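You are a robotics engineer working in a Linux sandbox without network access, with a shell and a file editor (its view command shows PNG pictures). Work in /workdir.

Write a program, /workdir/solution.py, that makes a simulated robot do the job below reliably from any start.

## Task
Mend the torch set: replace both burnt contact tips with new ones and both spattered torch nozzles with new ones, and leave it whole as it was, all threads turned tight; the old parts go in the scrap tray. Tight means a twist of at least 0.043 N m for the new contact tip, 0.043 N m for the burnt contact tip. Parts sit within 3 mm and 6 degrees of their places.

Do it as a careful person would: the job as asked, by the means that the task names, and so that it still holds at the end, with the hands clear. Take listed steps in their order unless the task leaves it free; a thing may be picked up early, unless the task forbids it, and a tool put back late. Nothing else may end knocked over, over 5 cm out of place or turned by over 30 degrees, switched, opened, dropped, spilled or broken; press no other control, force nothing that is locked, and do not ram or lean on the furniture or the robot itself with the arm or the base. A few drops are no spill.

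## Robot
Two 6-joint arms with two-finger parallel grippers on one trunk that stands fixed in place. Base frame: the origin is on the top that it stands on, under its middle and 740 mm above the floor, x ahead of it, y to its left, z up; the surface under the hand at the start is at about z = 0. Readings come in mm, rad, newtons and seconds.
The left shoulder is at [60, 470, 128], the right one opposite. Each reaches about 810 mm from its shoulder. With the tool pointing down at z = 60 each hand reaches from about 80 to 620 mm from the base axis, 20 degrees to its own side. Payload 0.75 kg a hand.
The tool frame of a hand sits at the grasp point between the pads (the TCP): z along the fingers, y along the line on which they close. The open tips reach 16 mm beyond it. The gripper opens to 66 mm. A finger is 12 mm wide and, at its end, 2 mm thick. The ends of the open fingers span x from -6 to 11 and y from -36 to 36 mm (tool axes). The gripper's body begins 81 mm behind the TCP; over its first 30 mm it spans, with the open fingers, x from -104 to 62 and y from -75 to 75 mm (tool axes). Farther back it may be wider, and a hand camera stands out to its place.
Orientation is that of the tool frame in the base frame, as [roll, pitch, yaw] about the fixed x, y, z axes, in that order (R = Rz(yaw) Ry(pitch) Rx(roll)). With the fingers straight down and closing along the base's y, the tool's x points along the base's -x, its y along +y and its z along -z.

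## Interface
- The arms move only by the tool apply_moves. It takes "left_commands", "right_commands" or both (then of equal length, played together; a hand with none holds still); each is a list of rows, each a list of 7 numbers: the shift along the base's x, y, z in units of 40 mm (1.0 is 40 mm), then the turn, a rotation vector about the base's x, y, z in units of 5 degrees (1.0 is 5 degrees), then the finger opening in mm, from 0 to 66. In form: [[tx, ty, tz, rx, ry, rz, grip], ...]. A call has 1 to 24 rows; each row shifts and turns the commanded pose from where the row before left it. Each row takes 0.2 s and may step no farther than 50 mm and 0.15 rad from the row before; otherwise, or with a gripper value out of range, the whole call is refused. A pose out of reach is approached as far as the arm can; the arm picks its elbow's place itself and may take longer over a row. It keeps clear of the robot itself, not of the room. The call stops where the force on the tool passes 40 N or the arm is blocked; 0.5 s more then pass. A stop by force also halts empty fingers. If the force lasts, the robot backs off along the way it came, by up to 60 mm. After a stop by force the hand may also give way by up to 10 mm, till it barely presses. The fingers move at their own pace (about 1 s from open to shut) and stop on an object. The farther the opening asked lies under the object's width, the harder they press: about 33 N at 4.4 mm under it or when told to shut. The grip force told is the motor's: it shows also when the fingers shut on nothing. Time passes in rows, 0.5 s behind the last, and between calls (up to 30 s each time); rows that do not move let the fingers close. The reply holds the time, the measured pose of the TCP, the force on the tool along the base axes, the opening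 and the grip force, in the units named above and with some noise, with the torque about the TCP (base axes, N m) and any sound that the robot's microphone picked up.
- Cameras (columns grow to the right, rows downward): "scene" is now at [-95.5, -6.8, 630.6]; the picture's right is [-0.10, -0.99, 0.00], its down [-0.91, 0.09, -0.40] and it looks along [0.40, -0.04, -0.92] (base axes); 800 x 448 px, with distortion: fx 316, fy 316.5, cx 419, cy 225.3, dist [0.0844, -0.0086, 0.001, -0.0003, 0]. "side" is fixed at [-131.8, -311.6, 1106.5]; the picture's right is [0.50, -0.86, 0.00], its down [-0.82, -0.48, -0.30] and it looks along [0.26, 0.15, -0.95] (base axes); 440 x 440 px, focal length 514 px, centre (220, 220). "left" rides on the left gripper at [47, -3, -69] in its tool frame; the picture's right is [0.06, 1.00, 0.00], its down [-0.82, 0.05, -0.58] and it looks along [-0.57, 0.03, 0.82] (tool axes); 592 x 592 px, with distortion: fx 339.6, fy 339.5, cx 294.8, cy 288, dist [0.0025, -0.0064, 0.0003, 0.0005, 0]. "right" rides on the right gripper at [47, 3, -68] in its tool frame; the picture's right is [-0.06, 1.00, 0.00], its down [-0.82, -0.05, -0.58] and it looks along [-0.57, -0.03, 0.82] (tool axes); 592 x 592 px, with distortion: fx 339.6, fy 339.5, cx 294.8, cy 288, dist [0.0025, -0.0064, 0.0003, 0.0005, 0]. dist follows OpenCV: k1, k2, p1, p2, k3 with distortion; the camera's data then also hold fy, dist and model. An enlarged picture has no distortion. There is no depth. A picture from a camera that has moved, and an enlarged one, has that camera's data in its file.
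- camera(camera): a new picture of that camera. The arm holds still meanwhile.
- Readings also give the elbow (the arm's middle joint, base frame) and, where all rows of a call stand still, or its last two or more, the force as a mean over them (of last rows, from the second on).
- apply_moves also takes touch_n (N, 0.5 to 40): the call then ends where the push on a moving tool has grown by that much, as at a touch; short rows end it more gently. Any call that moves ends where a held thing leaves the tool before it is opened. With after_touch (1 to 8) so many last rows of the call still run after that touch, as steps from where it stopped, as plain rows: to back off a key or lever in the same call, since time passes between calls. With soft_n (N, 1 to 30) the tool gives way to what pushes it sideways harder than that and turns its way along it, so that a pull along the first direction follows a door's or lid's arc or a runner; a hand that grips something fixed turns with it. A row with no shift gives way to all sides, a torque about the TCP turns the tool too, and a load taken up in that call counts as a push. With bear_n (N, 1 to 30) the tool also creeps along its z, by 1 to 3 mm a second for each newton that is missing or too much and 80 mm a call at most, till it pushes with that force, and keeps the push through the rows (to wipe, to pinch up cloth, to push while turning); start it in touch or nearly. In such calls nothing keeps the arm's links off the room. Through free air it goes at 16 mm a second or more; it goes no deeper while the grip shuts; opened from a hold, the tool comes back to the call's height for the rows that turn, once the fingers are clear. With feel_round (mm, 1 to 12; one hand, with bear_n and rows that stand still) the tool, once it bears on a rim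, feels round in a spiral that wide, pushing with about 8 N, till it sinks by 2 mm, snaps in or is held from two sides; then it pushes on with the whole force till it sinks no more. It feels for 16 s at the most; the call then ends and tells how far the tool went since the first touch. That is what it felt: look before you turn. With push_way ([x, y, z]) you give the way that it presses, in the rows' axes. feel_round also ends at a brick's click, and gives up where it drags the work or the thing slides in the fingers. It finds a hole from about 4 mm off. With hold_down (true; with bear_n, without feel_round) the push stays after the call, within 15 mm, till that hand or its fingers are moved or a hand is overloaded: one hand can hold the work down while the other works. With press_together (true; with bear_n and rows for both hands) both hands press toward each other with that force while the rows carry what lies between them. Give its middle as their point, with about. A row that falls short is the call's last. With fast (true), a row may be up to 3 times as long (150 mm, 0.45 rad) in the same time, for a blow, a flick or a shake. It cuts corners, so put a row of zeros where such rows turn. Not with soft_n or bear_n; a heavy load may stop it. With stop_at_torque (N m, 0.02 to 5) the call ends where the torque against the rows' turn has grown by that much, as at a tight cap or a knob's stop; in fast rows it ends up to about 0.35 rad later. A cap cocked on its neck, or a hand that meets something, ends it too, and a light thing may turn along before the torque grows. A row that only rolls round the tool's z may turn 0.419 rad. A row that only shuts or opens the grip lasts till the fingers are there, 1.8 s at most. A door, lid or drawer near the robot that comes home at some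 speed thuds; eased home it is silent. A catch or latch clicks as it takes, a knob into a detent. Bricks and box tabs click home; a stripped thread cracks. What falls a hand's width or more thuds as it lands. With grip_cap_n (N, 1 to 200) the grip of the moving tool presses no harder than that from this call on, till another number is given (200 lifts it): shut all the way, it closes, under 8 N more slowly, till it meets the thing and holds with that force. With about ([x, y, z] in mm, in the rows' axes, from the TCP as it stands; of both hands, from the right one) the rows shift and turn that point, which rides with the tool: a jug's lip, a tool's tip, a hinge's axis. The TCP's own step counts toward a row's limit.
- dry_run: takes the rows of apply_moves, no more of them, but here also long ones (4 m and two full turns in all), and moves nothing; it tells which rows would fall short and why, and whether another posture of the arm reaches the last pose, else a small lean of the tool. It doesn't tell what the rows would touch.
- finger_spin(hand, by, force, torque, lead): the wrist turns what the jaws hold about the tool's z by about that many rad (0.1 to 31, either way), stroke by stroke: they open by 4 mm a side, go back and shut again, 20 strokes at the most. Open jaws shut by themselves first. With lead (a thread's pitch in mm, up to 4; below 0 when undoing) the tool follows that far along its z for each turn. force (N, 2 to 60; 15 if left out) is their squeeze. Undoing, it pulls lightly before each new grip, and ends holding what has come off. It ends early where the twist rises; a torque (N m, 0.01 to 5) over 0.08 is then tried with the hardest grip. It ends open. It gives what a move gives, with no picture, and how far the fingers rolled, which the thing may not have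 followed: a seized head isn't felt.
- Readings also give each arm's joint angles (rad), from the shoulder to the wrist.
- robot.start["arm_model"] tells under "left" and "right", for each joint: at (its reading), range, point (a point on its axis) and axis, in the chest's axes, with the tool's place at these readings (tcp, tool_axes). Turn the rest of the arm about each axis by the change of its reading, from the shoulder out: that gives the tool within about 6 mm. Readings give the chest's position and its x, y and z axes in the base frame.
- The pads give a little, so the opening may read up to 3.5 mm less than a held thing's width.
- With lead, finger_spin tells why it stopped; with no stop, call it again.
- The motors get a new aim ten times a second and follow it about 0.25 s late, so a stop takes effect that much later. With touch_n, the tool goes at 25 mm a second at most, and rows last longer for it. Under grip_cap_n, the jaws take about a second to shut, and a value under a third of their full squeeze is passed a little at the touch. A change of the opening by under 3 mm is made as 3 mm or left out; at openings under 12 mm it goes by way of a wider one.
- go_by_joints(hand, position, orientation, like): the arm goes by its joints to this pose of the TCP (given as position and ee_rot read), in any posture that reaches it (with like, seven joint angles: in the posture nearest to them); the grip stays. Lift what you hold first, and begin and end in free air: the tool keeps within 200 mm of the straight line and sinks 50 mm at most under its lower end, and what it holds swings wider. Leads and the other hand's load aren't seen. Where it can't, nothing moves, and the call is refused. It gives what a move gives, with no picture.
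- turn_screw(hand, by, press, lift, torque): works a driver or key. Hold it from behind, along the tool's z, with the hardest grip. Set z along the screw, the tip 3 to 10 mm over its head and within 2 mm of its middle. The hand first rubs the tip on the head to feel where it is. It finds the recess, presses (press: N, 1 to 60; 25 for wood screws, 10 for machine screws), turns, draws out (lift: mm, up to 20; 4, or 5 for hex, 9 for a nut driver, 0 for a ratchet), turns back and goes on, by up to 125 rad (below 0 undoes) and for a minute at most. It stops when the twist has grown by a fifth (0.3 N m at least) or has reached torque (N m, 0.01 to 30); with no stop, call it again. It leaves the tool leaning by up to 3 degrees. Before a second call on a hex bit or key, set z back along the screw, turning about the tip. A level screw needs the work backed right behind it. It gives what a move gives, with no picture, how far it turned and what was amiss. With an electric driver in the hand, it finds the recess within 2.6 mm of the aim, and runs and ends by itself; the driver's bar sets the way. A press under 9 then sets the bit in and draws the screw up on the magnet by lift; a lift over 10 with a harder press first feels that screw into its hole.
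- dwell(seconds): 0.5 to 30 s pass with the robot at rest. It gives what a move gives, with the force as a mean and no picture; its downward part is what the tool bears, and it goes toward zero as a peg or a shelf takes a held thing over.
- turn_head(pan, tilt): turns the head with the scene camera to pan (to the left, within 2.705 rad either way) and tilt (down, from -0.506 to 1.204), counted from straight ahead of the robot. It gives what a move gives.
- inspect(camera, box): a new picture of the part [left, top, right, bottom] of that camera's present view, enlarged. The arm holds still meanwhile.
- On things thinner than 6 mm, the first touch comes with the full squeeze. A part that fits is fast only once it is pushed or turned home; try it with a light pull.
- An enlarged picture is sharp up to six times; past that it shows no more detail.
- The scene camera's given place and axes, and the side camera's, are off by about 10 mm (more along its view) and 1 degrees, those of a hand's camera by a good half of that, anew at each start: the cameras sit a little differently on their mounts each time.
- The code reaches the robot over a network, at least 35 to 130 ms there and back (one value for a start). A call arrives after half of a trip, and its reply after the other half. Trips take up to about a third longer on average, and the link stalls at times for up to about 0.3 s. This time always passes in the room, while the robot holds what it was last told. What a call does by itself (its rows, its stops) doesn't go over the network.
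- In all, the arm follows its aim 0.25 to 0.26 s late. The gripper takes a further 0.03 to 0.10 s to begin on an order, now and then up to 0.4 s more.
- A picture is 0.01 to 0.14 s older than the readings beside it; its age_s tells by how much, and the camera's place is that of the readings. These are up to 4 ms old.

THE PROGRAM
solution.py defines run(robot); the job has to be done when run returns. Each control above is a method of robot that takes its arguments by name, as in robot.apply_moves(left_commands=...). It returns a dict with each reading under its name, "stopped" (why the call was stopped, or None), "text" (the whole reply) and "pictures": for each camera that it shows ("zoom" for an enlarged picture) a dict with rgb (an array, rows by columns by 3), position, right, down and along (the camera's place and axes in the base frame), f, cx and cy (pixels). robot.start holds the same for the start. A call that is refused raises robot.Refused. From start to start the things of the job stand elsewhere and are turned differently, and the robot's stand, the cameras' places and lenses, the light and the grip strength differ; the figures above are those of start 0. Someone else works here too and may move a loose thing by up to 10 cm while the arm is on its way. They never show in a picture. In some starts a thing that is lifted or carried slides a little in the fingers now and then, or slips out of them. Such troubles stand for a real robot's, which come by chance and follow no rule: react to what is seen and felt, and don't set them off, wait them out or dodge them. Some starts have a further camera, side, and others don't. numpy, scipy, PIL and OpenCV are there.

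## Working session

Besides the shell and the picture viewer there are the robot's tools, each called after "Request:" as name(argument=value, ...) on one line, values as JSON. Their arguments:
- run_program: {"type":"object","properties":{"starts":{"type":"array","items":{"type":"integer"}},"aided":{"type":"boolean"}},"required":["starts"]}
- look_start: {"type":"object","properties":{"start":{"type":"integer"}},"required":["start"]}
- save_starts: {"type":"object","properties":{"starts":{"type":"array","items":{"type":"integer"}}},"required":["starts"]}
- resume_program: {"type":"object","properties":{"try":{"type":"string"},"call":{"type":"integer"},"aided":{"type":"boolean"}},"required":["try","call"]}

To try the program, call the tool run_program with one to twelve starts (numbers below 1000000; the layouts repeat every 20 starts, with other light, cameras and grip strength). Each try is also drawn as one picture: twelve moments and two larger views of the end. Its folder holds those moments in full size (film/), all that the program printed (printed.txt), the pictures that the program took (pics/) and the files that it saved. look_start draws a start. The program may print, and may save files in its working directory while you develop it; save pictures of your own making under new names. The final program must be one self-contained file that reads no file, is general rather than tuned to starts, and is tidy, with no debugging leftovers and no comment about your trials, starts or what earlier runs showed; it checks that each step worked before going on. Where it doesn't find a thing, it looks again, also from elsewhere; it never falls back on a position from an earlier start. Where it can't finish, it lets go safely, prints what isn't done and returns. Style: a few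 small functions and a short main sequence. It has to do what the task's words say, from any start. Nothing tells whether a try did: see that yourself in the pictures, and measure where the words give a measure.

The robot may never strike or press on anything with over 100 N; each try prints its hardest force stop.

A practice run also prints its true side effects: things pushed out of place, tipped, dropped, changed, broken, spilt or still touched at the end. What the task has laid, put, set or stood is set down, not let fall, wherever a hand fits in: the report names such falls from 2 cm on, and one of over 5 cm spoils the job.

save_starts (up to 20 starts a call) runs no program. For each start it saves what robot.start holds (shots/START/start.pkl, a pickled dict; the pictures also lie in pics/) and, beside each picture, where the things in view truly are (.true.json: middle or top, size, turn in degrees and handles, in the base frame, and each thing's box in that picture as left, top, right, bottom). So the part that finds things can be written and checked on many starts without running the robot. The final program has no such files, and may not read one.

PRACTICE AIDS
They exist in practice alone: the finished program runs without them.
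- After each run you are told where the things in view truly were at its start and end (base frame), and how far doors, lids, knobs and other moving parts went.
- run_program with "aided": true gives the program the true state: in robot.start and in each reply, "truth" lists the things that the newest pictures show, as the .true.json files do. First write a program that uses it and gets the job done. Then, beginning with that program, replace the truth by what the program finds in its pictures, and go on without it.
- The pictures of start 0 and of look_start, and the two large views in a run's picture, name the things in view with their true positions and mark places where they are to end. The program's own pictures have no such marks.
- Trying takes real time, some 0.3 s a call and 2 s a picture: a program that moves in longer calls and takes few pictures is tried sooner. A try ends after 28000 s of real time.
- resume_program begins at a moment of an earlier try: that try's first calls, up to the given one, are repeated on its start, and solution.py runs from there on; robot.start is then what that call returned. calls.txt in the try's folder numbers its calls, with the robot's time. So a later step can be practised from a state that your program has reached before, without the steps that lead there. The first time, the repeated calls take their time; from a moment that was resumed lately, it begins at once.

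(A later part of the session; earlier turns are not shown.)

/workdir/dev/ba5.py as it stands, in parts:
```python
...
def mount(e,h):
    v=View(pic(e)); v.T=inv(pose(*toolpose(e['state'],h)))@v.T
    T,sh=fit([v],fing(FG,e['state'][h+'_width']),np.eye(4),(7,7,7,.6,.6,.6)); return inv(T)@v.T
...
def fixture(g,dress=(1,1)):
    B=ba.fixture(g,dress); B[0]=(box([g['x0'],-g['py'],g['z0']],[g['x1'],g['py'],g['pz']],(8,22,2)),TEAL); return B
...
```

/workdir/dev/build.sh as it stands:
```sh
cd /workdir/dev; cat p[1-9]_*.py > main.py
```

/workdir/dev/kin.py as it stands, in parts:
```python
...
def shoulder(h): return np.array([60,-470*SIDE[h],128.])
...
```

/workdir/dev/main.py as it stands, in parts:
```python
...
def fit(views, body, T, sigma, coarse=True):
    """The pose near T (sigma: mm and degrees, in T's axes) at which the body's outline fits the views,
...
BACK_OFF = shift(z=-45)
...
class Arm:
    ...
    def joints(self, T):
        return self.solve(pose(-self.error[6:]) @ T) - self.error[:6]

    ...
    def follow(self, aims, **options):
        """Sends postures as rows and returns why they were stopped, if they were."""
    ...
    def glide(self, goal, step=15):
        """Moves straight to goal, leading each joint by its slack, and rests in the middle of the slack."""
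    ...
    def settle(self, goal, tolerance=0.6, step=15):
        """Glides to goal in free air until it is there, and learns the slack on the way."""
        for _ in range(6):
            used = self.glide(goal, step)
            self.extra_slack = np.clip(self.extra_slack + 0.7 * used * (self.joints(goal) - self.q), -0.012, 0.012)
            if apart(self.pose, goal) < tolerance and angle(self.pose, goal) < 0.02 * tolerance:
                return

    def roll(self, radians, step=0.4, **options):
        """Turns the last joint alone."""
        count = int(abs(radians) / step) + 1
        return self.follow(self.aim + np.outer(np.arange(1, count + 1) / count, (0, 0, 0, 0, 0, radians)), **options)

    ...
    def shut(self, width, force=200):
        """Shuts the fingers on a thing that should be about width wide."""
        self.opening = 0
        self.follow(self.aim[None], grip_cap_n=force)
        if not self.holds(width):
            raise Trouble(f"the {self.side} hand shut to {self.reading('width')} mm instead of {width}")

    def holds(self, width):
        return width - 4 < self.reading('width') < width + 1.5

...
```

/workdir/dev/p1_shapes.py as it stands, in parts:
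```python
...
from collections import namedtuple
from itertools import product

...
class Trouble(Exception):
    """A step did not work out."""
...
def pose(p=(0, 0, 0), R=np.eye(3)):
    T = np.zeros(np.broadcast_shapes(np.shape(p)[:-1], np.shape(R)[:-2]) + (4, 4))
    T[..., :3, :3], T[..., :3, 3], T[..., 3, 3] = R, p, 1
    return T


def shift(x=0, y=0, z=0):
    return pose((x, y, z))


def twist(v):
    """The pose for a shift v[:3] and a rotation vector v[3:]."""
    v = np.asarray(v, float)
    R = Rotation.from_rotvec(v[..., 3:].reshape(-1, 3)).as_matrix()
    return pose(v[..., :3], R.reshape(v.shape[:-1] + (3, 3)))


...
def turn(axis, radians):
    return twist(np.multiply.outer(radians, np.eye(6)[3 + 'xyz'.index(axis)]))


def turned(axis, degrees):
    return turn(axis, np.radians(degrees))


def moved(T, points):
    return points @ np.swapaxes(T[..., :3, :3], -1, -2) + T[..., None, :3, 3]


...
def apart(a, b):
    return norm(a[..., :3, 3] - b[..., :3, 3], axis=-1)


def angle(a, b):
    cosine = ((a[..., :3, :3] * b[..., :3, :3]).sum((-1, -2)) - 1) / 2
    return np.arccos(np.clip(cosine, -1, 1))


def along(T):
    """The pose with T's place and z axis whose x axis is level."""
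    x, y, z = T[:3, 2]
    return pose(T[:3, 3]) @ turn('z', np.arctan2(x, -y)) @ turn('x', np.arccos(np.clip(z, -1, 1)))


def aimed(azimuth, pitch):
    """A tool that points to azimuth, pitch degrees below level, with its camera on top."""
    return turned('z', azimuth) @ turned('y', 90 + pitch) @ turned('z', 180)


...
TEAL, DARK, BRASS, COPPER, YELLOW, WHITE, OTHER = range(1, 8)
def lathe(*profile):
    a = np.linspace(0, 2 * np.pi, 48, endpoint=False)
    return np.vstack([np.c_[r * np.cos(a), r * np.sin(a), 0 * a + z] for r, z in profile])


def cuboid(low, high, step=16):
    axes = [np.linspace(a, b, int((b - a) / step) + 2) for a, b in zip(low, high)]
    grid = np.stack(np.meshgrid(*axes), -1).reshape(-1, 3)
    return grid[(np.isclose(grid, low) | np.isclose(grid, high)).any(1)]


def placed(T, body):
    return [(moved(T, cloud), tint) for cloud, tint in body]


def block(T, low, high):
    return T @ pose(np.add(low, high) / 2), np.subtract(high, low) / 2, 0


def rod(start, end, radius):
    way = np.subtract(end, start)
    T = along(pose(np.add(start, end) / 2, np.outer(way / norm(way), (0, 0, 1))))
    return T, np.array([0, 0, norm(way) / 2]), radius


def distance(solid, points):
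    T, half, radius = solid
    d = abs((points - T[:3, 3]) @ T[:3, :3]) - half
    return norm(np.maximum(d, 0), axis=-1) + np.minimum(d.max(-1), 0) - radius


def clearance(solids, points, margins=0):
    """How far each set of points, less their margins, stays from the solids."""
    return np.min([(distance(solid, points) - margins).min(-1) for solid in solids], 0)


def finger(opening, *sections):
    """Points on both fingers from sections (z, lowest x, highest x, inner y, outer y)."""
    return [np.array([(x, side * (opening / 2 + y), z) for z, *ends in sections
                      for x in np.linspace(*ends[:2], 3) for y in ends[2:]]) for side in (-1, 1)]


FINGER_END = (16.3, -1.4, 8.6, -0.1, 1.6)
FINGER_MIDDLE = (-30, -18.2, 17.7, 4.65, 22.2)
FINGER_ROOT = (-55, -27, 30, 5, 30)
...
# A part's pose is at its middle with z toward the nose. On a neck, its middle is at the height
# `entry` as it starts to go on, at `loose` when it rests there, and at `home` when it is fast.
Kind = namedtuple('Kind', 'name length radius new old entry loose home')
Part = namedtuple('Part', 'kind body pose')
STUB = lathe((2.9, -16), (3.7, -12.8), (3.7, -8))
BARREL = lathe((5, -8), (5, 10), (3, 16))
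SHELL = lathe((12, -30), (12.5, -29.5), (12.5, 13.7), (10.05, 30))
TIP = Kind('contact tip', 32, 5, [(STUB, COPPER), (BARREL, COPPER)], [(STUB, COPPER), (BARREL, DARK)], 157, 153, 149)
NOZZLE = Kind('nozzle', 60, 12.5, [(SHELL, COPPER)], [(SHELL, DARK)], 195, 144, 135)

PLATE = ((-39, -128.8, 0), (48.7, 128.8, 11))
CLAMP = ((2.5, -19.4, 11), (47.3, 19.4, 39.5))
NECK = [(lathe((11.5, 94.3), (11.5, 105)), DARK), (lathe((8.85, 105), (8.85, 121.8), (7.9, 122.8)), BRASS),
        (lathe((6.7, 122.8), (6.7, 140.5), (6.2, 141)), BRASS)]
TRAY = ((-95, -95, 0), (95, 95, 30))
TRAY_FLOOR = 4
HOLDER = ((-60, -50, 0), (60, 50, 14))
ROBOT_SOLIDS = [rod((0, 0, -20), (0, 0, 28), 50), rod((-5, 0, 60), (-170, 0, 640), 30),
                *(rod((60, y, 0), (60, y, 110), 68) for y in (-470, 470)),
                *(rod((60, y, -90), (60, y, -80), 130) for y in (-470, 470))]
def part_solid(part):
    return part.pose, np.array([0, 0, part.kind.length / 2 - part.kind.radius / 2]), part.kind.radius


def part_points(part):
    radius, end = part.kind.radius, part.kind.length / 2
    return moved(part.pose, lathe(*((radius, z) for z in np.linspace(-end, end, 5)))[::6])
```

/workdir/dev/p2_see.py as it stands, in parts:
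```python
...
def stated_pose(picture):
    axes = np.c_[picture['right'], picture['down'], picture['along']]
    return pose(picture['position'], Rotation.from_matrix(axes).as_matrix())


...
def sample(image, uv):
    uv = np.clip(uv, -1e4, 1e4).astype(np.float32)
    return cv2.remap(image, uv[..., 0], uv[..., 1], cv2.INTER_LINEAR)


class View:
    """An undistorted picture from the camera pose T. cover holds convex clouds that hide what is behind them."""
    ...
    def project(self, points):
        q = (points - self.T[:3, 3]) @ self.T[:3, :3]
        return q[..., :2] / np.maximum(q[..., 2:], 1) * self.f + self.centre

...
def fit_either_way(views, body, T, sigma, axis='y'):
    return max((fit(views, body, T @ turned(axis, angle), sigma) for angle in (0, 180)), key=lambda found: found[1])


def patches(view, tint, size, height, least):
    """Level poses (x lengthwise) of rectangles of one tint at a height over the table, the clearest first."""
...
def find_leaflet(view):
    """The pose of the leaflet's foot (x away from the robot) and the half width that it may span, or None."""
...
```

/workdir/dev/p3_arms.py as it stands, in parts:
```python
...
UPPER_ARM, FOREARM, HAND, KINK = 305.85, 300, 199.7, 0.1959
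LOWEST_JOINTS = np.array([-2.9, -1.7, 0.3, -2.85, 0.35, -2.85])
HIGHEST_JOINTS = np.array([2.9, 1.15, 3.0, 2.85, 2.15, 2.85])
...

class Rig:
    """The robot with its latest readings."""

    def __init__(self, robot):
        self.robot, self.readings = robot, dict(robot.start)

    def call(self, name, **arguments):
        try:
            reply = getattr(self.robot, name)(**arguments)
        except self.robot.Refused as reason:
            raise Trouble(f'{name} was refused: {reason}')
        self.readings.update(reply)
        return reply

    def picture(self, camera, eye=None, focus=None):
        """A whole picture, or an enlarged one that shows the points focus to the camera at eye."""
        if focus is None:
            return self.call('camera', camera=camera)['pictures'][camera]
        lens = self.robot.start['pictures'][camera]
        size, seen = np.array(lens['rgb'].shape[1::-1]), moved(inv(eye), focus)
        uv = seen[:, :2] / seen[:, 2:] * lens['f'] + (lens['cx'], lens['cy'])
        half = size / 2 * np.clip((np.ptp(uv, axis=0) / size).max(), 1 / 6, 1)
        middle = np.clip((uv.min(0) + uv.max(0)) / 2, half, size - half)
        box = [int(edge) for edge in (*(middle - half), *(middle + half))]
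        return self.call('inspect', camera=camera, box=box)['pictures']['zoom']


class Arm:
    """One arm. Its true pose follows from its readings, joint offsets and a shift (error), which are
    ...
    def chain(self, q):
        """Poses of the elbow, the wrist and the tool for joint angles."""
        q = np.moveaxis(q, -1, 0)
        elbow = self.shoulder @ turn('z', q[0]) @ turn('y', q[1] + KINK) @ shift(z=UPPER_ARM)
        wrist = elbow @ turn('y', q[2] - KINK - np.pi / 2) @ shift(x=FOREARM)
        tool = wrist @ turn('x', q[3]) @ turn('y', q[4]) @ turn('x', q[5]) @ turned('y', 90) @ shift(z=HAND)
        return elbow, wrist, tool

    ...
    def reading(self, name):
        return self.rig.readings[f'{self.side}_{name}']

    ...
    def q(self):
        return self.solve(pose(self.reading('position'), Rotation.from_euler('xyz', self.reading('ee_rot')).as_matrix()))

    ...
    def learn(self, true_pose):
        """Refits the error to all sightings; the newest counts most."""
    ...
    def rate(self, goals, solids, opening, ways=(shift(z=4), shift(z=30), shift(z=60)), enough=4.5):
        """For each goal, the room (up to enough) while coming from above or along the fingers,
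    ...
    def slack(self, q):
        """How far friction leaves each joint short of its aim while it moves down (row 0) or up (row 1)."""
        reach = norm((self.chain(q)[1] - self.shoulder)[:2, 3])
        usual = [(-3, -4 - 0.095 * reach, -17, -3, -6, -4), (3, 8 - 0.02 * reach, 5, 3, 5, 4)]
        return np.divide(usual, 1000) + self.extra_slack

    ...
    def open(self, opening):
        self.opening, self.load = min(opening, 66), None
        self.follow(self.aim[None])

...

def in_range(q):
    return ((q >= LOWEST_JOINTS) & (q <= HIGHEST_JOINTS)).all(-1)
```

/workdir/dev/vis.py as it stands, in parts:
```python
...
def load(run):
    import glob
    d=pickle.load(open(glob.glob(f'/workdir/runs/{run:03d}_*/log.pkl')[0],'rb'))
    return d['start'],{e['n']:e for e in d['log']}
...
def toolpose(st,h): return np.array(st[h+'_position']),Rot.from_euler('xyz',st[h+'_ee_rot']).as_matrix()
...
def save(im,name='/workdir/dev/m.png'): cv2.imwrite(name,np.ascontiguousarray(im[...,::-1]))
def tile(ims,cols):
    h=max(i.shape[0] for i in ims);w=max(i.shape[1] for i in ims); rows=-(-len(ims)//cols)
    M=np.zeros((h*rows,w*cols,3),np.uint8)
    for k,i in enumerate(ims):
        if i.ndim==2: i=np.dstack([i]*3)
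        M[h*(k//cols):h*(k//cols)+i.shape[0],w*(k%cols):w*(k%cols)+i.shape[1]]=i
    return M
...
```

```bash
cd /workdir/dev; python - <<'E'
s=open('p3_arms.py').read()
s=s.replace('''def in_range(q):
    return ((q >= LOWEST_JOINTS) & (q <= HIGHEST_JOINTS)).all(-1)


''','')
s=s.replace('''class Rig:''','''def reach(q):
    """How far the wrist stands out from the shoulder."""
    return UPPER_ARM * np.sin(q[..., 1] + KINK) + FOREARM * np.sin(q[..., 1] + q[..., 2])


def in_range(q):
    return ((q >= LOWEST_JOINTS) & (q <= HIGHEST_JOINTS)).all(-1) & (reach(q) > 70)


class Rig:''')
s=s.replace('''        reach = norm((self.chain(q)[1] - self.shoulder)[:2, 3])
        usual = [(-3, -4 - 0.095 * reach, -17, -3, -6, -4), (3, 8 - 0.02 * reach, 5, 3, 5, 4)]''','''        usual = [(-3, -4 - 0.095 * reach(q), -17, -3, -6, -4), (3, 8 - 0.02 * reach(q), 5, 3, 5, 4)]''')
open('p3_arms.py','w').write(s)
s=open('p1_shapes.py').read()
s=s.replace("""# `entry` as it starts to go on, at `loose` when it rests there, and at `home` when it is fast.
Kind = namedtuple('Kind', 'name length radius new old entry loose home')""","""# `entry` as it starts to go on, at `loose` when it rests there, and at `home` when it is fast.
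# The fingertips pass its axis by `depth` to pick it up.
Kind = namedtuple('Kind', 'name length radius depth entry loose home new old')""")
s=s.replace("Kind('contact tip', 32, 5, [(STUB, COPPER), (BARREL, COPPER)], [(STUB, COPPER), (BARREL, DARK)], 157, 153, 149)","Kind('contact tip', 32, 5, 4.4, 157, 153, 149, [(STUB, COPPER), (BARREL, COPPER)], [(STUB, COPPER), (BARREL, DARK)])")
s=s.replace("Kind('nozzle', 60, 12.5, [(SHELL, COPPER)], [(SHELL, DARK)], 195, 144, 135)","Kind('nozzle', 60, 12.5, 9.5, 195, 144, 135, [(SHELL, COPPER)], [(SHELL, DARK)])")
s=s.replace("from itertools import product","from itertools import islice, product")
open('p1_shapes.py','w').write(s)
E
cat > p4_bench.py <<'E'
# ---------------------------------------------------------------- the bench

Neck = namedtuple('Neck', 'side pose parts')


def ball(centre, radius):
    return cuboid(np.subtract(centre, radius), np.add(centre, radius), 2 * radius)


def neck_body(neck):
    return placed(neck.pose, NECK) + [piece for part in neck.parts for piece in placed(part.pose, part.body[-1:])]


class Bench:
    """What is known of the things on the table, and the two arms that work there."""

    def __init__(self, robot):
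        self.rig = Rig(robot)
        self.arms = {side: Arm(self.rig, side) for side in ('left', 'right')}
        self.eye = self.fixture = self.tray = self.holder = self.leaflet = None
        self.necks, self.loose, self.scrap = [], [], []

    def other(self, arm):
        return self.arms['left' if arm.side == 'right' else 'right']

    def set_fixture(self, T):
        self.fixture, self.necks = T, []
        for y in (-75, 75):
            at = T @ shift(y=y)
            parts = [Part(kind, kind.old, at @ shift(z=kind.home)) for kind in (TIP, NOZZLE)]
            self.necks.append(Neck('left' if at[1, 3] > T[1, 3] else 'right', at, parts))

    def body(self):
        clamps = [(moved(neck.pose, cuboid(*CLAMP)), DARK) for neck in self.necks]
        return placed(self.fixture, [(cuboid(*PLATE), TEAL)]) + clamps + sum(map(neck_body, self.necks), [])

    def supports(self):
        """The flat things that a part may lie on, as (pose, corners)."""
        things = [(np.eye(4), ((-2000, -2000, -100), (2000, 2000, 0))), (self.fixture, PLATE), (self.holder, HOLDER),
                  (self.tray, (TRAY[0], (*TRAY[1][:2], TRAY_FLOOR)))]
        return [(T, corners) for T, corners in things if T is not None]

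    def support_height(self, point):
        return max(high[2] for T, (low, high) in self.supports()
                   if distance(block(T, low, high), np.r_[point[:2], 0]) < 1)

    def solids(self, arm, without=None):
        """All that the arm has to keep clear of."""
        base = pose(np.mean([each.error[6:] for each in self.arms.values()], 0))
        solids = [(base @ T, half, radius) for T, half, radius in ROBOT_SOLIDS] + self.other(arm).solids()
        solids += [block(T, *corners) for T, corners in self.supports()]
        solids += [part_solid(part) for part in self.loose + sum((neck.parts for neck in self.necks), [])
                   if part is not without]
        for neck in self.necks:
            solids += [block(neck.pose, *CLAMP)] + [rod(*moved(neck.pose, np.array(ends)), radius)
                                                    for *ends, radius in NECK_RODS]
        if self.tray is not None:
            solids += [block(self.tray @ turned('z', 90 * k), (91, -95, 0), TRAY[1]) for k in range(4)]
            solids += [part_solid(part._replace(pose=self.tray @ part.pose)) for part in self.scrap]
        if self.holder is not None:
            solids += [rod(*moved(self.holder, np.array(ends)), radius) for *ends, radius in HOLDER_PEGS]
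        if self.leaflet is not None:
            foot, width = self.leaflet
            solids.append(block(foot @ turned('y', 19), (-5, -width - 10, 0), (200, width + 10, 290)))
        return solids

    def travel(self, arm, goal):
        arm.travel(goal, self.solids(arm))

    def park(self, *arms):
        for arm in arms or self.arms.values():
            goal = shift(260, -470 * arm.sign, 335) @ aimed(180, 90)
            if apart(arm.pose, goal) > 60:
                self.travel(arm, goal)

    def best(self, arm, goals, enough=25):
        """The one of the tool poses goals with the most room."""
        room = arm.rate(np.array(goals), self.solids(arm), arm.reading('width'), enough=enough)
        if room.max() < -4:
            raise Trouble(f'the {arm.side} arm has no room there')
        return goals[room.argmax()]

    def scene(self, focus=None, cover=()):
        cover = [cloud for arm in self.arms.values() for cloud in arm.cover()] + list(cover)
        return View(self.rig.picture('scene', self.eye, focus), self.eye, cover)

    def locate(self):
        """Finds the fixture, and corrects the head camera's pose so that the fixture stands level on the table."""
        self.park()
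        for pan in (0, -0.5, 0.5):
            self.rig.call('turn_head', pan=pan, tilt=1.2)
            picture = self.rig.picture('scene')
            self.eye = stated_pose(picture)
            for plate in islice(patches(View(picture, self.eye), TEAL, (258, 88), 11, 0.3), 2):
                self.set_fixture(np.eye(4))
                guess = plate @ turned('z', 90) @ shift(z=-11)
                view = self.scene(moved(guess, cuboid((-60, -145, 0), (60, 145, 170))))
                T, share = fit_either_way([view], self.body(), guess, (8, 8, 15, 1, 1, 5), 'z')
                if share > 0.5:
                    centre = pose(self.eye[:3, 3])
                    level = centre @ twist([0, 0, 0, *np.cross(T[:3, 2], (0, 0, 1))]) @ inv(centre)
                    level = shift(z=-(level @ T)[2, 3]) @ level
                    self.eye = level @ self.eye
                    return self.set_fixture(level @ T)
        self.fixture, self.necks = None, []
        raise Trouble('the torch fixture is not in sight')

    def sight(self, arm):
        """Corrects the arm's pose by a picture of the fixture from its hand."""
        T, rough = arm.pose, len(arm.sightings) < 3
        seen, share = fit([arm.view()], placed(inv(T), self.body()), T, np.repeat((9, 3) if rough else (3, 1), 3))
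        if share < 0.5:
            raise Trouble(f'the {arm.side} hand does not see the fixture')
        arm.learn(T @ inv(seen) @ T)

    def calibrate(self, arm):
        """Finds where the hand camera sits from the fingers in its picture, then the arm's error."""
        own, far = sorted(self.necks, key=lambda neck: neck.side != arm.side)
        arm.sightings = []
        arm.open(66)
        for neck, height, azimuth, pitch in ((own, 250, -150, 90), (own, 290, 115, 22), (far, 275, 85, 50)):
            at = pose(neck.pose[:3, 3] + (0, 0, height))
            self.travel(arm, self.best(arm, [at @ aimed(azimuth * arm.sign + d, pitch) for d in (0, -15, 15)]))
            if arm.mount is None:
                picture = self.rig.picture(arm.side)
                view = View(picture, inv(arm.pose) @ stated_pose(picture))
                fingers = [(cloud, DARK) for cloud in finger(arm.reading('width'), FINGER_END, FINGER_MIDDLE)]
                roots = [(cloud, OTHER) for cloud in finger(arm.reading('width'), FINGER_MIDDLE, FINGER_ROOT)]
                T, share = fit([view], fingers + roots, np.eye(4), (7, 7, 7, 0.6, 0.6, 0.6))
                if share < 0.4:
                    raise Trouble(f'the {arm.side} hand does not see its fingers')
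                arm.mount = inv(T) @ view.T
            self.sight(arm)
        self.park(arm)

    def viewpoint(self, arm, target, elevations, span, azimuth):
        """A tool pose whose camera looks at target from span away, unhindered and as near to azimuth as may be."""
        solids, turns = self.solids(arm), np.arange(-180, 180, 20)
        goals, scores = [], []
        for offset, elevation in product(turns, elevations):
            ray = target - np.outer(np.linspace(45, span, 25), aimed(azimuth + offset, elevation)[:3, 2])
            goals.append(pose(ray[-1]) @ aimed(azimuth + offset, elevation - 15) @ pose(-arm.mount[:3, 3]))
            scores.append(min(clearance(solids, ray), 20) - abs(offset) / 20)
        room = arm.rate(np.array(goals), solids, 66, enough=25)
        if room.max() < 5:
            raise Trouble(f'the {arm.side} hand finds no place to look from')
        return goals[np.argmax(np.where(room >= 5, room + scores, -1000))]

    def find_box(self, view, tint, corners, last):
        """The level pose of a box, turned as near as its symmetry allows to the pose last; or None."""
        size = np.subtract(corners[1], corners[0])
        for guess in islice(patches(view, tint, size[:2], 0.7 * size[2], 0.3), 2):
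            T, share = fit([view], [(cuboid(*corners), tint)], guess @ shift(z=-guess[2, 3]), (8, 8, 0, 0, 0, 6))
            if share > 0.4:
                return min((T @ turned('z', a) for a in range(0, 360, 90 if size[0] == size[1] else 180)),
                           key=lambda option: angle(option, last))

    def find_tray(self, view):
        self.tray = self.find_box(view, YELLOW, TRAY, np.eye(4) if self.tray is None else self.tray)

    def hiding(self):
        """Clouds round the things that hide parts or could be taken for them."""
        clouds = [cloud for cloud, _ in self.body()[1:]]
        clouds += [moved(neck.pose, lathe((13, 40), (13, 100))) for neck in self.necks]
        if self.leaflet is not None:
            foot, width = self.leaflet
            clouds.append(moved(foot @ turned('y', 19), cuboid((0, -width, 15), (1, width, 290), 300)))
        return clouds

    def find_parts(self, look, wanted):
        """Adds to the loose parts those of wanted, a list of (kind, body, count), that look(focus, cover) shows."""
        view = look(None, self.hiding())
        for kind, body, count in wanted:
            view.cover += [part_points(part) for part in self.loose]
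            for spot in islice(patches(view, body[-1][1], (kind.length, 2 * kind.radius), kind.radius + 3, 0.2), 7):
                centre = np.r_[spot[:2, 3], self.support_height(spot[:3, 3]) + kind.radius]
                if len(self.lying(body)) >= count or any(distance(part_solid(p), centre) < 0 for p in self.loose):
                    continue
                guess = along(pose(centre, spot[:3, :3]) @ turned('y', 90))
                T, share = fit_either_way([look(ball(centre, 45), self.hiding())], body, guess, (5, 3, 6, 6, 10, 0))
                if share > 0.65:
                    self.loose.append(Part(kind, body, along(T)))

    def lying(self, body):
        return [part for part in self.loose if part.body is body]

    def survey(self, *also):
        """Looks over the table from the head, with the arms out of the way."""
        self.park()
        view = self.scene()
        self.find_tray(view)
        self.holder = self.find_box(view, WHITE, HOLDER, turned('z', 90))
        self.leaflet, self.loose = find_leaflet(view), []
        fitted = [part.body for neck in self.necks for part in neck.parts]
        wanted = [(kind, kind.new, 2 - sum(body is kind.new for body in fitted)) for kind in (NOZZLE, TIP)]
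        self.find_parts(self.scene, wanted + list(also))

    def search(self, kind, body):
        """The loose parts with this body; if the head shows none, the hands look over the table."""
        x, y = self.fixture[:2, 3]
        for side, *target in (('right', x + 90, y - 40), ('left', x + 60, y + 60), ('right', 40, -150),
                              ('right', 300, -380), ('left', 40, 150), ('left', 300, 380)):
            if not self.lying(body):
                arm = self.arms[side]
                self.travel(arm, self.viewpoint(arm, np.r_[target, 0], (60, 80, 100), 330, 90 * arm.sign))
                self.find_parts(arm.view, [(kind, body, 1)])
                self.park(arm)
        return self.lying(body)

    def steadied(self, view, neck):
        """The view, with its camera shifted so that the neck is just where the picture shows it."""
        at = pose(neck.pose[:3, 3], view.T[:3, :3])
        seen, share = fit([view], placed(inv(at), neck_body(neck)), at, (2.5, 2.5, 1, 0, 0, 0))
        if share > 0.4:
            view.T = at @ inv(seen) @ view.T
        return view

    def height_on(self, neck, kind, body):
        """How high such a part stands on the neck as the head sees it, or None if it is not there."""
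        below = neck._replace(parts=[part for part in neck.parts if part.kind is TIP and kind is NOZZLE])
        guess = neck.pose @ shift(z=kind.loose)
        view = self.scene(ball(guess[:3, 3], 50), [moved(guess, body[-1][0])])
        view = self.steadied(view, below)
        view.cover.pop()
        T, share = fit([view], body[-1:], guess, (0.4, 0.4, 8, 1, 1, 0))
        return T[2, 3] if share > 0.55 else None


E
python - <<'E'
s=open('/workdir/dev/p1_shapes.py').read()
s=s.replace("TRAY = (","NECK_RODS = [((25, 0, 40), (0, 0, 85), 13), ((0, 0, 85), (0, 0, 112), 11.5), ((0, 0, 112), (0, 0, 136), 7)]\nTRAY = (")
s=s.replace("ROBOT_SOLIDS =","HOLDER_PEGS = [((x, -20, 0), (x, -20, 25), 9) for x in (-30, 30)]\nROBOT_SOLIDS =")
open('/workdir/dev/p1_shapes.py','w').write(s)
E
sh build.sh
```

```text
(no output)
```

```bash
cd /workdir/dev; cat > p5_job.py <<'E'
# ---------------------------------------------------------------- handling parts

Grasp = namedtuple('Grasp', 'tool width opening')
Plan = namedtuple('Plan', 'room arm part grasp')


def pinch(pitch, flip, depth):
    """The tool, in a part's frame, coming from +y with its pads on the part and its tips depth past the axis."""
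    return shift(z=3) @ aimed(-90, pitch) @ turned('z', flip) @ shift(x=-3.3, z=depth - FINGER_END[0])


def standing_grasps(kind):
    return [Grasp(turned('z', spin) @ pinch(pitch, flip, kind.depth + 3), 2 * kind.radius, 2 * kind.radius + 16)
            for spin, pitch, flip in product(range(0, 360, 20), (89, 70, 55, 40), (0, 180))]


def lying_grasps(kind, pitches, headings=(0,)):
    """Grasps across (heading 0) or by the ends (90) whose lowest point just clears what the part lies on."""
    grasps = []
    for pitch, flip, heading, spare in product(pitches, (0, 180), headings, (10, 5)):
        tool, width = turned('y', heading) @ pinch(pitch, flip, 0), kind.length if heading else 2 * kind.radius
        lowest = moved(tool, finger(0, FINGER_END)[0])[:, 1].min()
        tool = tool @ shift(z=(lowest + kind.depth) / -tool[1, 2])
        grasps.append(Grasp(tool, width, min(width + spare, 66)))
    return grasps


def spun(T, step=30):
    return np.array([pose(T[:3, 3]) @ turned('z', spin) @ pose(R=T[:3, :3]) for spin in range(0, 360, step)])


def resting(bench, kind, spots, upright, count):
    """Poses for a part on those of the spots that lie farthest from other things."""
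    solids = bench.solids(bench.arms['right']) [:0] + bench.things()
    spots = [np.r_[spot[:2], bench.support_height(spot)] for spot in spots]
    spots.sort(key=lambda spot: -clearance(solids, ball(spot + (0, 0, 5), 1)))
    lie = shift(z=kind.length / 2) if upright else shift(z=kind.radius) @ turned('x', 90)
    return np.vstack([spun(pose(spot) @ lie) for spot in spots[:count]])


def tray_places(bench, kind, upright):
    if bench.tray is None:
        raise Trouble('the scrap tray is not in sight')
    return resting(bench, kind, moved(bench.tray, np.array(list(product((-45, 0, 45), (-45, 0, 45), [0])))), upright, 4)


def table_places(bench, kind, ys):
    return resting(bench, kind, np.array(list(product(range(60, 340, 20), ys, [0]))), False, 4)


def plan(bench, arms, parts, grasps, places):
    """The arm, part and grasp that leave the most room, both at the part and at one of the places."""
    best = Plan(-1000, None, None, None)
    for arm, part in product(arms, parts):
        solids, taking = bench.solids(arm, part), np.zeros(len(grasps))
        for opening in {grasp.opening for grasp in grasps}:
            ks = [k for k, grasp in enumerate(grasps) if grasp.opening == opening]
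            taking[ks] = arm.rate(part.pose @ [grasps[k].tool for k in ks], solids, opening)
        taking -= [2 * (grasp.opening < grasp.width + 8) for grasp in grasps]
        for k in np.argsort(-taking)[:12]:
            if taking[k] > best.room + 0.1:
                room = min(taking[k], arm.rate(places @ grasps[k].tool, solids, grasps[k].opening).max())
                best = max(best, Plan(room, arm, part, grasps[k]), key=lambda option: option.room)
    return best


def grab(bench, arm, part, grasp, lift):
    """From the pose behind the grasp: goes in, shuts and lifts the part."""
    goal = part.pose @ grasp.tool
    arm.open(grasp.opening)
    arm.settle(goal @ shift(z=-part.kind.depth - part.kind.radius - 5), 0.8)
    arm.glide(goal, 4)
    arm.shut(grasp.width)
    arm.glide(shift(z=lift) @ goal, 8)
    if arm.pose[2, 3] < goal[2, 3] + lift / 2 or not arm.holds(grasp.width):
        arm.glide(goal)
        raise Trouble(f'the {part.kind.name} does not come up')
    arm.load = part._replace(pose=inv(grasp.tool))


def pick(bench, arm, part, grasp):
    """Picks up a loose part after a close look. Returns False if it lies otherwise than planned for."""
    arm.open(max(grasp.opening, 36))
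    bench.travel(arm, part.pose @ grasp.tool @ BACK_OFF)
    T, share = fit_either_way([arm.view()], part.body, part.pose, (5, 3, 5, 4, 6, 0))
    if share < 0.6:
        raise Trouble(f'the {part.kind.name} is no longer where it was')
    seen = part._replace(pose=along(T))
    bench.loose = [other for other in bench.loose if other is not part]
    if apart(seen.pose, part.pose) > 12 or angle(seen.pose, part.pose) > 0.3:
        bench.loose.append(seen)
        return False
    grab(bench, arm, seen, grasp, 30)
    return True


def best_place(bench, arm, places):
    tools = places @ inv(arm.load.pose)
    room = arm.rate(tools, bench.solids(arm), arm.reading('width') + 10)
    if room.max() < -4:
        raise Trouble(f'the {arm.side} arm has no room to put the {arm.load.kind.name} down')
    return places[room.argmax()]


def let_go(arm):
    arm.open(max(arm.reading('width') + 10, 20))
    arm.glide(arm.pose @ BACK_OFF, 8)


def set_down(arm, place):
    """Lowers the load to its place, lets go and returns it as it then stands."""
    part, goal = arm.load._replace(pose=place), place @ inv(arm.load.pose)
    arm.glide(shift(z=10) @ goal)
    arm.glide(shift(z=-0.5) @ goal, 4)
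    let_go(arm)
    return part


def lay_aside(bench, arm, places):
    place = best_place(bench, arm, places)
    bench.travel(arm, shift(z=30) @ place @ inv(arm.load.pose))
    bench.loose.append(set_down(arm, place))


def fetch(bench, arms, kind, body, places, relay_ys):
    """Brings a loose part into one of the arms so that it can go to one of the places, and returns that arm.
    A part that lies badly for that is first laid on a free spot."""
    for _ in range(5):
        parts = bench.search(kind, body)
        if not parts:
            raise Trouble(f'no {kind.name} is to be found')
        direct = chosen = plan(bench, arms, parts, lying_grasps(kind, (0, 12, 25)), places)
        if direct.room < 1:
            spots = table_places(bench, kind, relay_ys)
            relay = plan(bench, bench.arms.values(), parts, lying_grasps(kind, range(-45, 46, 15), (0, 90)), spots)
            chosen = relay if relay.room > direct.room + 1 else direct
        if chosen.room < -6:
            raise Trouble(f'no hand fits in at the {kind.name}')
        bench.park(bench.other(chosen.arm))
        if pick(bench, *chosen[1:]):
            if chosen is direct:
                return chosen.arm
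            lay_aside(bench, chosen.arm, spots)
    raise Trouble(f'the {kind.name} cannot be taken the right way round')


def discard(bench, arm):
    """Sets the load down in the tray, after a look at whether the tray is still there."""
    for _ in range(3):
        place = best_place(bench, arm, tray_places(bench, arm.load.kind, arm.load.standing))
        bench.travel(arm, shift(z=60) @ place @ inv(arm.load.pose))
        T, share = fit([bench.scene()], [(cuboid(*TRAY), YELLOW)], bench.tray, (4, 4, 0, 0, 0, 2), False)
        if share > 0.4 and apart(T, bench.tray) < 8:
            return bench.scrap.append(set_down(arm, place)._replace(pose=inv(bench.tray) @ place))
        bench.park()
        bench.find_tray(bench.scene())
    raise Trouble('the scrap tray does not stay in its place')


# ---------------------------------------------------------------- working on a neck

def watch(bench, arm, neck):
    """Measures where the load sits in the fingers, from the free hand and the head."""
    part = arm.load._replace(pose=arm.pose @ arm.load.pose)
    focus = np.vstack([ball(part.pose[:3, 3], part.kind.length / 2 + 8), ball(neck.pose[:3, 3] + (0, 0, 115), 22)])
    views = [bench.steadied(view, neck, part)
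             for view in (bench.other(arm).view(focus, arm.cover()), bench.scene(focus))]
    T, share = fit(views, part.body, part.pose, (2.5, 2.5, 3, 5, 5, 0))
    if share < 0.5:
        raise Trouble(f'the {part.kind.name} cannot be seen in the fingers')
    arm.load = part._replace(pose=inv(arm.pose) @ T)
    return inv(neck.pose) @ T


def put_on(bench, arm, neck):
    """Lines the load up over the neck, lowers it until it rests there and lets go."""
    kind, helper = arm.load.kind, bench.other(arm)
    place = best_place(bench, arm, spun(neck.pose @ shift(z=kind.loose), 10))

    def tool_at(height):
        return shift(z=height - kind.loose) @ place @ inv(arm.load.pose)
    bench.travel(arm, tool_at(kind.entry + 18))
    facing = np.degrees(np.arctan2(*-arm.pose[1::-1, 2]))
    bench.travel(helper, bench.viewpoint(helper, neck.pose[:3, 3] + (0, 0, 150), (25, 35, 45), 230, facing))
    bench.sight(helper)
    for _ in range(12):
        T = watch(bench, arm, neck)
        height, off = T[2, 3], norm((T @ shift(z=-kind.length / 2))[:2, 3])
        if height < kind.loose + 1.5 and off < 2.5:
            break
        if height < kind.entry - 2 and off < 2.5 or height < kind.entry + 5 and off < 0.8 and norm(T[:2, 2]) < 0.04:
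            arm.glide(tool_at(kind.loose - 1), 3)
        else:
            arm.settle(tool_at(kind.entry + 3), 0.5, 6)
    else:
        raise Trouble(f'the {kind.name} does not go on the neck')
    neck.parts.append(arm.load._replace(pose=place))
    let_go(arm)
    bench.park(helper, arm)


def from_above(bench, neck, height, opening):
    """Brings the neck's own arm down round what stands on the neck. Returns the arm and its pose."""
    arm = bench.arms[neck.side]
    over = pose(neck.pose[:3, 3] + (0, 0, 225)) @ aimed(-160 * arm.sign, 90)
    arm.open(66)
    bench.travel(arm, over)
    bench.sight(arm)
    arm.open(opening)
    arm.settle(shift(z=-35) @ over, 1)
    return arm, shift(z=height - 225) @ over


def stroke(arm, goal, way, force, **options):
    """One turn of the tip by the wrist: clockwise for way 1. Returns whether it came to a stop."""
    arm.roll(-2.75 * way - arm.aim[5])
    arm.settle(goal @ turn('z', arm.q[5] - arm.joints(goal)[5]), 0.8, 8)
    arm.shut(2 * TIP.radius, force)
    stopped = arm.roll(5.5 * way, **options)
    arm.open(20)
    return bool(stopped)


def unscrew(bench, neck):
    arm, goal = from_above(bench, neck, 166, 20)
    for _ in range(4):
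        stroke(arm, goal, -1, 200)
    let_go(arm)
    neck.parts[-1] = neck.parts[-1]._replace(pose=neck.pose @ shift(z=TIP.loose))


def tighten(bench, neck):
    """Turns the tip until two strokes in a row are stopped by the twist; the fingers' slip limits that twist."""
    arm, goal = from_above(bench, neck, 166, 20)
    stops = 0
    for _ in range(8):
        stops = stops + 1 if stroke(arm, goal, 1, 24, stop_at_torque=0.05) else 0
        if stops == 2:
            return let_go(arm)
    raise Trouble('the contact tip does not come tight')


def push_home(bench, neck):
    arm, goal = from_above(bench, neck, neck.parts[-1].pose[2, 3] + 8, 40)
    arm.settle(goal, 1, 8)
    arm.shut(2 * NOZZLE.radius)
    arm.follow(np.tile(arm.aim, (16, 1)), bear_n=22)
    arm.aim = arm.q
    let_go(arm)


# ---------------------------------------------------------------- the job

def prepare(bench):
    bench.locate()
    bench.survey()
    for arm in bench.arms.values():
        bench.calibrate(arm)


def scrap(bench, neck, kind):
    """Takes an old part off a neck and sets it in the tray."""
    left = bench.arms['left']
    bench.survey()
    if kind is TIP:
        unscrew(bench, neck)
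        bench.park(bench.arms['right'])
    part = neck.parts[-1]
    room, _, _, grasp = plan(bench, [left], [part], standing_grasps(kind), tray_places(bench, kind, True))
    if room < -4:
        raise Trouble(f'no hand fits in at the old {kind.name}')
    left.open(66)
    bench.travel(left, part.pose @ grasp.tool @ BACK_OFF)
    bench.sight(left)
    grab(bench, left, part, grasp, kind.entry - kind.home + 20)
    neck.parts.pop()
    discard(bench, left)


def renew(bench, neck, kind):
    """Fits a new part to a neck and makes it fast."""
    if not any(part.kind is kind for part in neck.parts):
        bench.survey()
        places = spun(neck.pose @ shift(z=kind.loose), 15)
        put_on(bench, fetch(bench, bench.arms.values(), kind, kind.new, places, range(-340, -100, 20)), neck)
    (tighten if kind is TIP else push_home)(bench, neck)
    bench.park()
    height = bench.height_on(neck, kind, kind.new)
    if height is None:
        neck.parts.pop()
        raise Trouble(f'the new {kind.name} is not on the neck')
    neck.parts[-1] = Part(kind, kind.new, neck.pose @ shift(z=height))
    if height > kind.home + 2:
        raise Trouble(f'the new {kind.name} stands {height - kind.home:.0f} mm too high')


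def recover(bench):
    for arm in bench.arms.values():
        if arm.load and arm.holds(2 * arm.load.kind.radius):
            lay_aside(bench, arm, table_places(bench, arm.load.kind, range(-340, 100, 20)))
        elif arm.pose[2, 3] < 220 or arm.opening == 0:
            let_go(arm)


def attempt(bench, step, *arguments):
    for _ in range(4):
        try:
            return step(bench, *arguments)
        except Trouble as trouble:
            print(f'{step.__name__}: {trouble}')
            recover(bench)
    raise Trouble(step.__name__)


def run(robot):
    bench = Bench(robot)
    attempt(bench, prepare)
    for step, kind in ((scrap, NOZZLE), (scrap, TIP), (renew, TIP), (renew, NOZZLE)):
        for neck in bench.necks:
            attempt(bench, step, neck, kind)
    bench.park()
E
python - <<'E'
s=open('/workdir/dev/p4_bench.py').read()
old=s[s.index("    def solids(self, arm, without=None):"):s.index("    def travel(self, arm, goal):")]
new='''    def things(self, without=None):
        """Solids round all that stands on the table."""
        base = pose(np.mean([arm.error[6:] for arm in self.arms.values()], 0))
        solids = [(base @ T, half, radius) for T, half, radius in ROBOT_SOLIDS]
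        solids += [block(T, *corners) for T, corners in self.supports()[1:] if T is not self.tray]
        solids += [part_solid(part) for part in self.loose + sum((neck.parts for neck in self.necks), [])
                   if part is not without]
        for neck in self.necks:
            solids += [block(neck.pose, *CLAMP), *rods(neck.pose, NECK_RODS)]
        if self.tray is not None:
            solids += [block(self.tray @ turned('z', 90 * k), (91, -95, 0), TRAY[1]) for k in range(4)]
            solids += [part_solid(part._replace(pose=self.tray @ part.pose)) for part in self.scrap]
        if self.holder is not None:
            solids += rods(self.holder, HOLDER_PEGS)
        if self.leaflet is not None:
            foot, width = self.leaflet
            solids.append(block(foot @ turned('y', 19), (-5, -width - 10, 0), (200, width + 10, 290)))
        return solids

    def solids(self, arm, without=None):
        """All that the arm has to keep clear of."""
        return self.things(without) + [block(np.eye(4), *TABLE)] + self.other(arm).solids()

'''
s=s.replace(old,new)
s=s.replace('''        things = [(np.eye(4), ((-2000, -2000, -100), (2000, 2000, 0))), (self.fixture, PLATE), (self.holder, HOLDER),
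                  (self.tray, (TRAY[0], (*TRAY[1][:2], TRAY_FLOOR)))]''','''        things = [(np.eye(4), TABLE), (self.fixture, PLATE), (self.holder, HOLDER), (self.tray, TRAY_FLOOR)]''')
old=s[s.index("    def steadied("):]
new='''    def steadied(self, view, neck, part):
        """The view, with its camera shifted so that the neck under the part is just where the picture shows it."""
        at = pose(neck.pose[:3, 3], view.T[:3, :3])
        view.cover.append(part_points(part))
        seen, share = fit([view], placed(inv(at), neck_body(neck)), at, (2.5, 2.5, 1, 0, 0, 0))
        view.cover.pop()
        if share > 0.4:
            view.T = at @ inv(seen) @ view.T
        return view

    def height_on(self, neck, kind, body):
        """How high such a part stands on the neck as the head sees it, or None if it is not there."""
        part = Part(kind, body, neck.pose @ shift(z=kind.home))
        view = self.steadied(self.scene(ball(part.pose[:3, 3], 55)), neck._replace(parts=[]), part)
        T, share = fit([view], body[-1:], part.pose, (0.4, 0.4, 8, 1, 1, 0))
        return T[2, 3] if share > 0.55 else None


'''
s=s.replace(old,new)
s=s.replace("seen, share = fit([arm.view()], placed(inv(T), self.body()), T, np.repeat((9, 3) if rough else (3, 1), 3))","view = arm.view(cover=self.other(arm).cover())\n        seen, share = fit([view], placed(inv(T), self.body()), T, np.repeat((9, 3) if rough else (3, 1), 3))")
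open('/workdir/dev/p4_bench.py','w').write(s)
s=open('/workdir/dev/p1_shapes.py').read()
s=s.replace("TRAY_FLOOR = 4","TRAY_FLOOR = ((-95, -95, 0), (95, 95, 4))")
s=s.replace("PLATE = (","TABLE = ((-2000, -2000, -100), (2000, 2000, 0))\nPLATE = (")
s=s.replace('''def distance(solid''','''def rods(T, table):
    return [rod(*moved(T, np.array(ends)), radius) for *ends, radius in table]


def distance(solid''')
open('/workdir/dev/p1_shapes.py','w').write(s)
s=open('/workdir/dev/p5_job.py').read()
s=s.replace("solids = bench.solids(bench.arms['right']) [:0] + bench.things()","solids = bench.things()")
s=s.replace("def discard(bench, arm):","def discard(bench, arm, upright):").replace("arm.load.standing","upright").replace("    discard(bench, left)","    discard(bench, left, True)")
open('/workdir/dev/p5_job.py','w').write(s)
E
sh build.sh
cat > t12.py <<'E'
from vis import *
import json,time,sys
from main import *
import main
def offline(s):
    d=pickle.load(open(f'/workdir/shots/{s}/start.pkl','rb')); p=d['pictures']['scene']
    class R: start=d
    b=Bench(R); b.eye=stated_pose(p); v=View(p,b.eye)
    tr=json.load(open(f'/workdir/shots/{s}/pics/000_scene.true.json'))['things']
    ns=np.array([t['centre'] for t in tr if t['name'].startswith('spat')]); b.set_fixture(shift(*ns.mean(0)[:2]))
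    F,sh=fit([v],b.body(),b.fixture,(12,12,0,0,0,1)); v.T=b.fixture@inv(F)@v.T
    b.find_tray(v); b.holder=b.find_box(v,WHITE,HOLDER,turned('z',90)); b.leaflet=find_leaflet(v)
    for t in tr:
        if t['name'].startswith('new'):
            kind=TIP if 'tip' in t['name'] else NOZZLE
            T,sh=max((fit([v],kind.new,pose(t['centre'])@turned('z',a)@turned('x',90),(3,.1,3,.1,15,0)) for a in range(0,360,45)),key=lambda r:r[1])
            T=along(pose(t['centre'],T[:3,:3])); b.loose.append(Part(kind,kind.new,T))
    for a in b.arms.values():
        T=shift(260,-470*a.sign,335)@aimed(180,90); b.rig.readings[a.side+'_position']=T[:3,3]; b.rig.readings[a.side+'_ee_rot']=Rotation.from_matrix(T[:3,:3]).as_euler('xyz')
        a.mount=inv(pose(*toolpose(d,a.side)))@stated_pose(d['pictures'][a.side])
    return b,v
def desc(p):
    if p.arm is None: return 'none'
    z=p.grasp.tool[:3,2]; return f"{p.room:.1f}{p.arm.side[0]}/{np.degrees(np.arcsin(-z[2])):.0f}{'u' if p.grasp.tool[2,0]>0 else 'd'}/{p.grasp.opening:.0f}"
if __name__=='__main__':
  for s in range(int(sys.argv[1]),int(sys.argv[2])):
    b,v=offline(s); t0=time.time(); out=[]
    for neck in b.necks:
        out.append(desc(plan(b,[b.arms['left']],[neck.parts[-1]],standing_grasps(NOZZLE),tray_places(b,NOZZLE,True))))
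    for neck in b.necks: neck.parts.pop()
    out.append('|')
    for part in b.loose:
        o=[]
        for neck in b.necks:
            keep=list(neck.parts)
            if part.kind is TIP: neck.parts.clear()
            o.append(plan(b,b.arms.values(),[part],lying_grasps(part.kind,(0,12,25)),spun(neck.pose@shift(z=part.kind.loose),15)))
            neck.parts[:]=keep
        r=''
        if min(p.room for p in o)<1: r=' R'+desc(plan(b,b.arms.values(),[part],lying_grasps(part.kind,range(-45,46,15),(0,90)),table_places(b,part.kind,range(-340,-100,20))))
        out.append(f"{part.kind.name[0]}[{' '.join(map(desc,o))}{r}]")
    print(s,*out,f'{time.time()-t0:.0f}s',flush=True)
E
export OMP_NUM_THREADS=1; (python t12.py 0 10 > o1.txt 2>&1 &) ; python t12.py 10 20 > o2.txt 2>&1; sleep 15; cat o1.txt o2.txt
```

```text
0 4.4l/55d/41 4.5l/70d/41 | c[4.4r/-0u/20 4.4r/-0u/20] n[4.4r/12u/35 4.4r/12u/35] c[4.4r/-0u/20 4.4r/-0u/20] n[4.5r/-0u/35 4.5r/-0u/35] 3s
1 4.4l/55d/41 4.5l/70d/41 | c[4.5r/-0u/20 4.3r/-0u/20] n[4.1r/-0d/35 4.1r/-0d/35] c[4.2r/-0u/20 4.2r/-0u/20] n[-10.4r/12u/35 -10.4r/12u/35 R-6.5r/0u/65] 5s
2 4.4l/55d/41 4.5l/70d/41 | c[4.4r/-0u/20 4.4r/-0u/20] n[4.5r/-0u/35 4.5r/-0u/35] c[4.4r/12u/20 4.4r/12u/20] n[4.2r/12d/35 4.3r/12d/35] 4s
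3 4.4l/70d/41 4.4l/70d/41 | c[-15.0r/25d/20 -15.0r/25d/20 R2.3r/45u/15] n[4.5r/25u/35 4.4r/25u/35] c[4.5r/-0u/20 4.3r/-0u/20] n[4.2r/12d/35 4.2r/12d/35] 6s
4 4.4l/55d/41 4.5l/70d/41 | c[4.4r/12u/20 4.4r/12u/20] n[-8.7r/25u/35 -8.7r/25u/35 R1.9r/0d/66] c[4.4r/-0u/20 4.3r/12u/20] n[-10.0r/12u/35 -10.0r/12u/35 R-4.9r/0u/65] 5s
5 4.4l/55d/41 4.5l/70d/41 | c[4.5r/-0u/20 4.5r/-0u/20] n[4.2r/-0u/35 4.2r/-0u/35] c[4.5r/-0u/20 4.5r/-0u/20] n[-5.6r/12u/35 -5.6r/12u/35 R4.4r/-15u/35] 4s
6 4.4l/55d/41 4.5l/70d/41 | c[4.4r/12u/20 4.4r/12u/20] n[-1.2r/-0u/35 -2.5r/-0u/35 R3.3r/-30d/35] c[4.4r/-0u/20 4.4r/12u/20] n[4.5r/12u/35 4.0l/-0d/35] 4s
7 4.4l/55d/41 4.5l/70d/41 | c[4.5r/-0u/20 4.3r/-0u/20] n[4.3r/25d/35 4.4r/25d/35] c[4.3r/-0u/20 4.3r/-0u/20] n[4.4r/-0u/35 4.3r/-0u/35] 3s
8 4.4l/55d/41 4.5l/70d/41 | c[-5.4r/-0u/20 -5.4r/-0u/20 R-4.0r/-45u/20] n[4.5r/-0u/35 4.5r/-0u/35] c[4.5r/-0u/20 4.5r/-0u/20] n[4.4r/-0u/35 4.4r/-0u/35] 4s
9 4.4l/70d/41 4.4l/70d/41 | c[-14.3r/-0u/20 -14.3r/-0u/20 R4.4r/0u/42] n[4.4r/-0u/35 4.3r/-0u/35] c[-8.5r/25u/20 -8.5r/25u/20 R4.4r/-30u/20] n[4.3r/25d/35 4.4r/25d/35] 6s
10 4.4l/70d/41 4.4l/70d/41 | c[4.4r/-0u/20 4.4r/12u/20] n[4.5r/12u/35 4.4r/25d/35] c[-34.2r/-0u/20 -34.2r/-0u/20 R0.0r/0u/42] n[-6.7l/-0d/35 -6.7l/-0d/35 R-5.3r/0d/65] 6s
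11 4.4l/55d/41 4.5l/70d/41 | c[4.4r/-0u/20 4.4r/12u/20] n[4.3r/25d/35 4.4r/25d/35] c[4.4r/-0u/20 4.3r/-0u/20] n[4.4r/12u/35 4.4r/12u/35] 3s
12 4.4l/70d/41 4.4l/70d/41 | c[4.5r/-0u/20 4.4r/12u/20] n[4.5r/-0u/35 4.3r/-0u/35] c[4.5r/-0u/20 4.4r/12u/20] n[-3.4r/12u/35 -3.4r/12u/35 R0.3r/0d/65] 5s
13 4.4l/70d/41 4.4l/70d/41 | c[4.2l/-0d/20 4.2l/-0d/20] n[4.5r/12u/35 4.4r/12u/35] c[4.4r/12u/20 4.4r/12u/20] n[4.5r/-0u/35 4.4r/-0u/35] 5s
14 4.3l/55d/41 4.4l/70d/41 | c[-14.8l/25d/20 -14.8l/25d/20 R-6.7r/0u/42] n[1.0r/-0u/35 1.0r/-0u/35 R1.0r/-0u/35] c[4.5r/-0u/20 4.3r/12u/20] n[4.3r/-0u/35 3.6r/-0u/35] 6s
15 4.4l/55d/41 4.4l/70d/41 | c[1.0l/25d/15 1.0l/25d/15 R1.4r/15u/20] n[4.4r/12u/35 4.4r/12u/35] c[4.3r/-0u/20 4.3r/-0u/20] n[4.4r/-0u/35 4.3r/-0u/35] 4s
16 4.3l/55d/41 4.4l/70d/41 | c[4.4r/-0u/20 4.3r/12u/20] n[-9.6l/-0d/35 -4.3l/-0d/35 R-0.2r/0d/65] c[4.5r/-0u/20 4.4r/12u/20] n[-9.4r/12u/35 -9.4r/12u/35 R2.4r/0u/65] 6s
17 4.4l/55d/41 4.4l/70d/41 | c[-9.1r/12u/20 -9.1r/12u/20 R4.5r/0u/42] n[4.1r/25d/35 4.1r/25d/35] c[4.5r/-0u/20 4.3r/12u/20] n[-3.9l/12u/35 -3.9l/12u/35 R3.7r/-30d/35] 5s
18 4.4l/70d/41 4.4l/70d/41 | c[4.4r/-0u/20 4.3r/-0u/20] n[-7.6r/12d/35 -7.6r/12d/35 R4.4r/-15d/35] c[-3.0r/-0u/20 -3.0r/-0u/20 R4.4r/0u/42] n[-5.8r/12u/35 -5.8r/12u/35 R-0.3r/0u/65] 7s
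19 4.3l/55d/41 4.4l/70d/41 | c[4.4r/-0u/20 4.3r/12u/20] n[-8.8r/-0u/35 -8.8r/-0u/35 R-0.7r/0d/65] c[3.7r/25u/20 3.6r/25d/20] n[-6.6r/25u/35 -6.6r/25u/35 R-0.2r/0u/65] 6s
```

```bash
cd /workdir/dev; cat > t13.py <<'E'
from t12 import *
def planview(b,v,sc=0.9):
    X,Y=np.meshgrid(np.arange(380,-40,-1/sc),np.arange(130,-430,-1/sc),indexing='ij')
    im=sample(v.rgb,v.project(np.stack([X,Y,0*X+5],-1))).astype(np.uint8).copy()
    px=lambda P:np.int32(np.c_[(130-P[:,1])*sc,(380-P[:,0])*sc])
    for T,half,r in b.things():
        c=moved(T,cuboid(-half-.01,half+.01,1000)); c=c[c[:,2]<200] if len(c[c[:,2]<200]) else c
        if r: c=(c[:,None]+lathe((r,0))[None,::3]).reshape(-1,3)
        cv2.polylines(im,[cv2.convexHull(px(c))],True,(255,255,0) if r not in(5,12.5) else (255,0,255),1)
    return im
if __name__=='__main__':
    ims=[]
    for s in map(int,sys.argv[1:]):
        b,v=offline(s); im=planview(b,v); cv2.putText(im,str(s),(5,20),0,.7,(255,255,255),2); ims.append(im)
    save(tile(ims,3))
E
python t13.py 1 3 4 8 9 10 14 16 19
```

```text
(no output)
```

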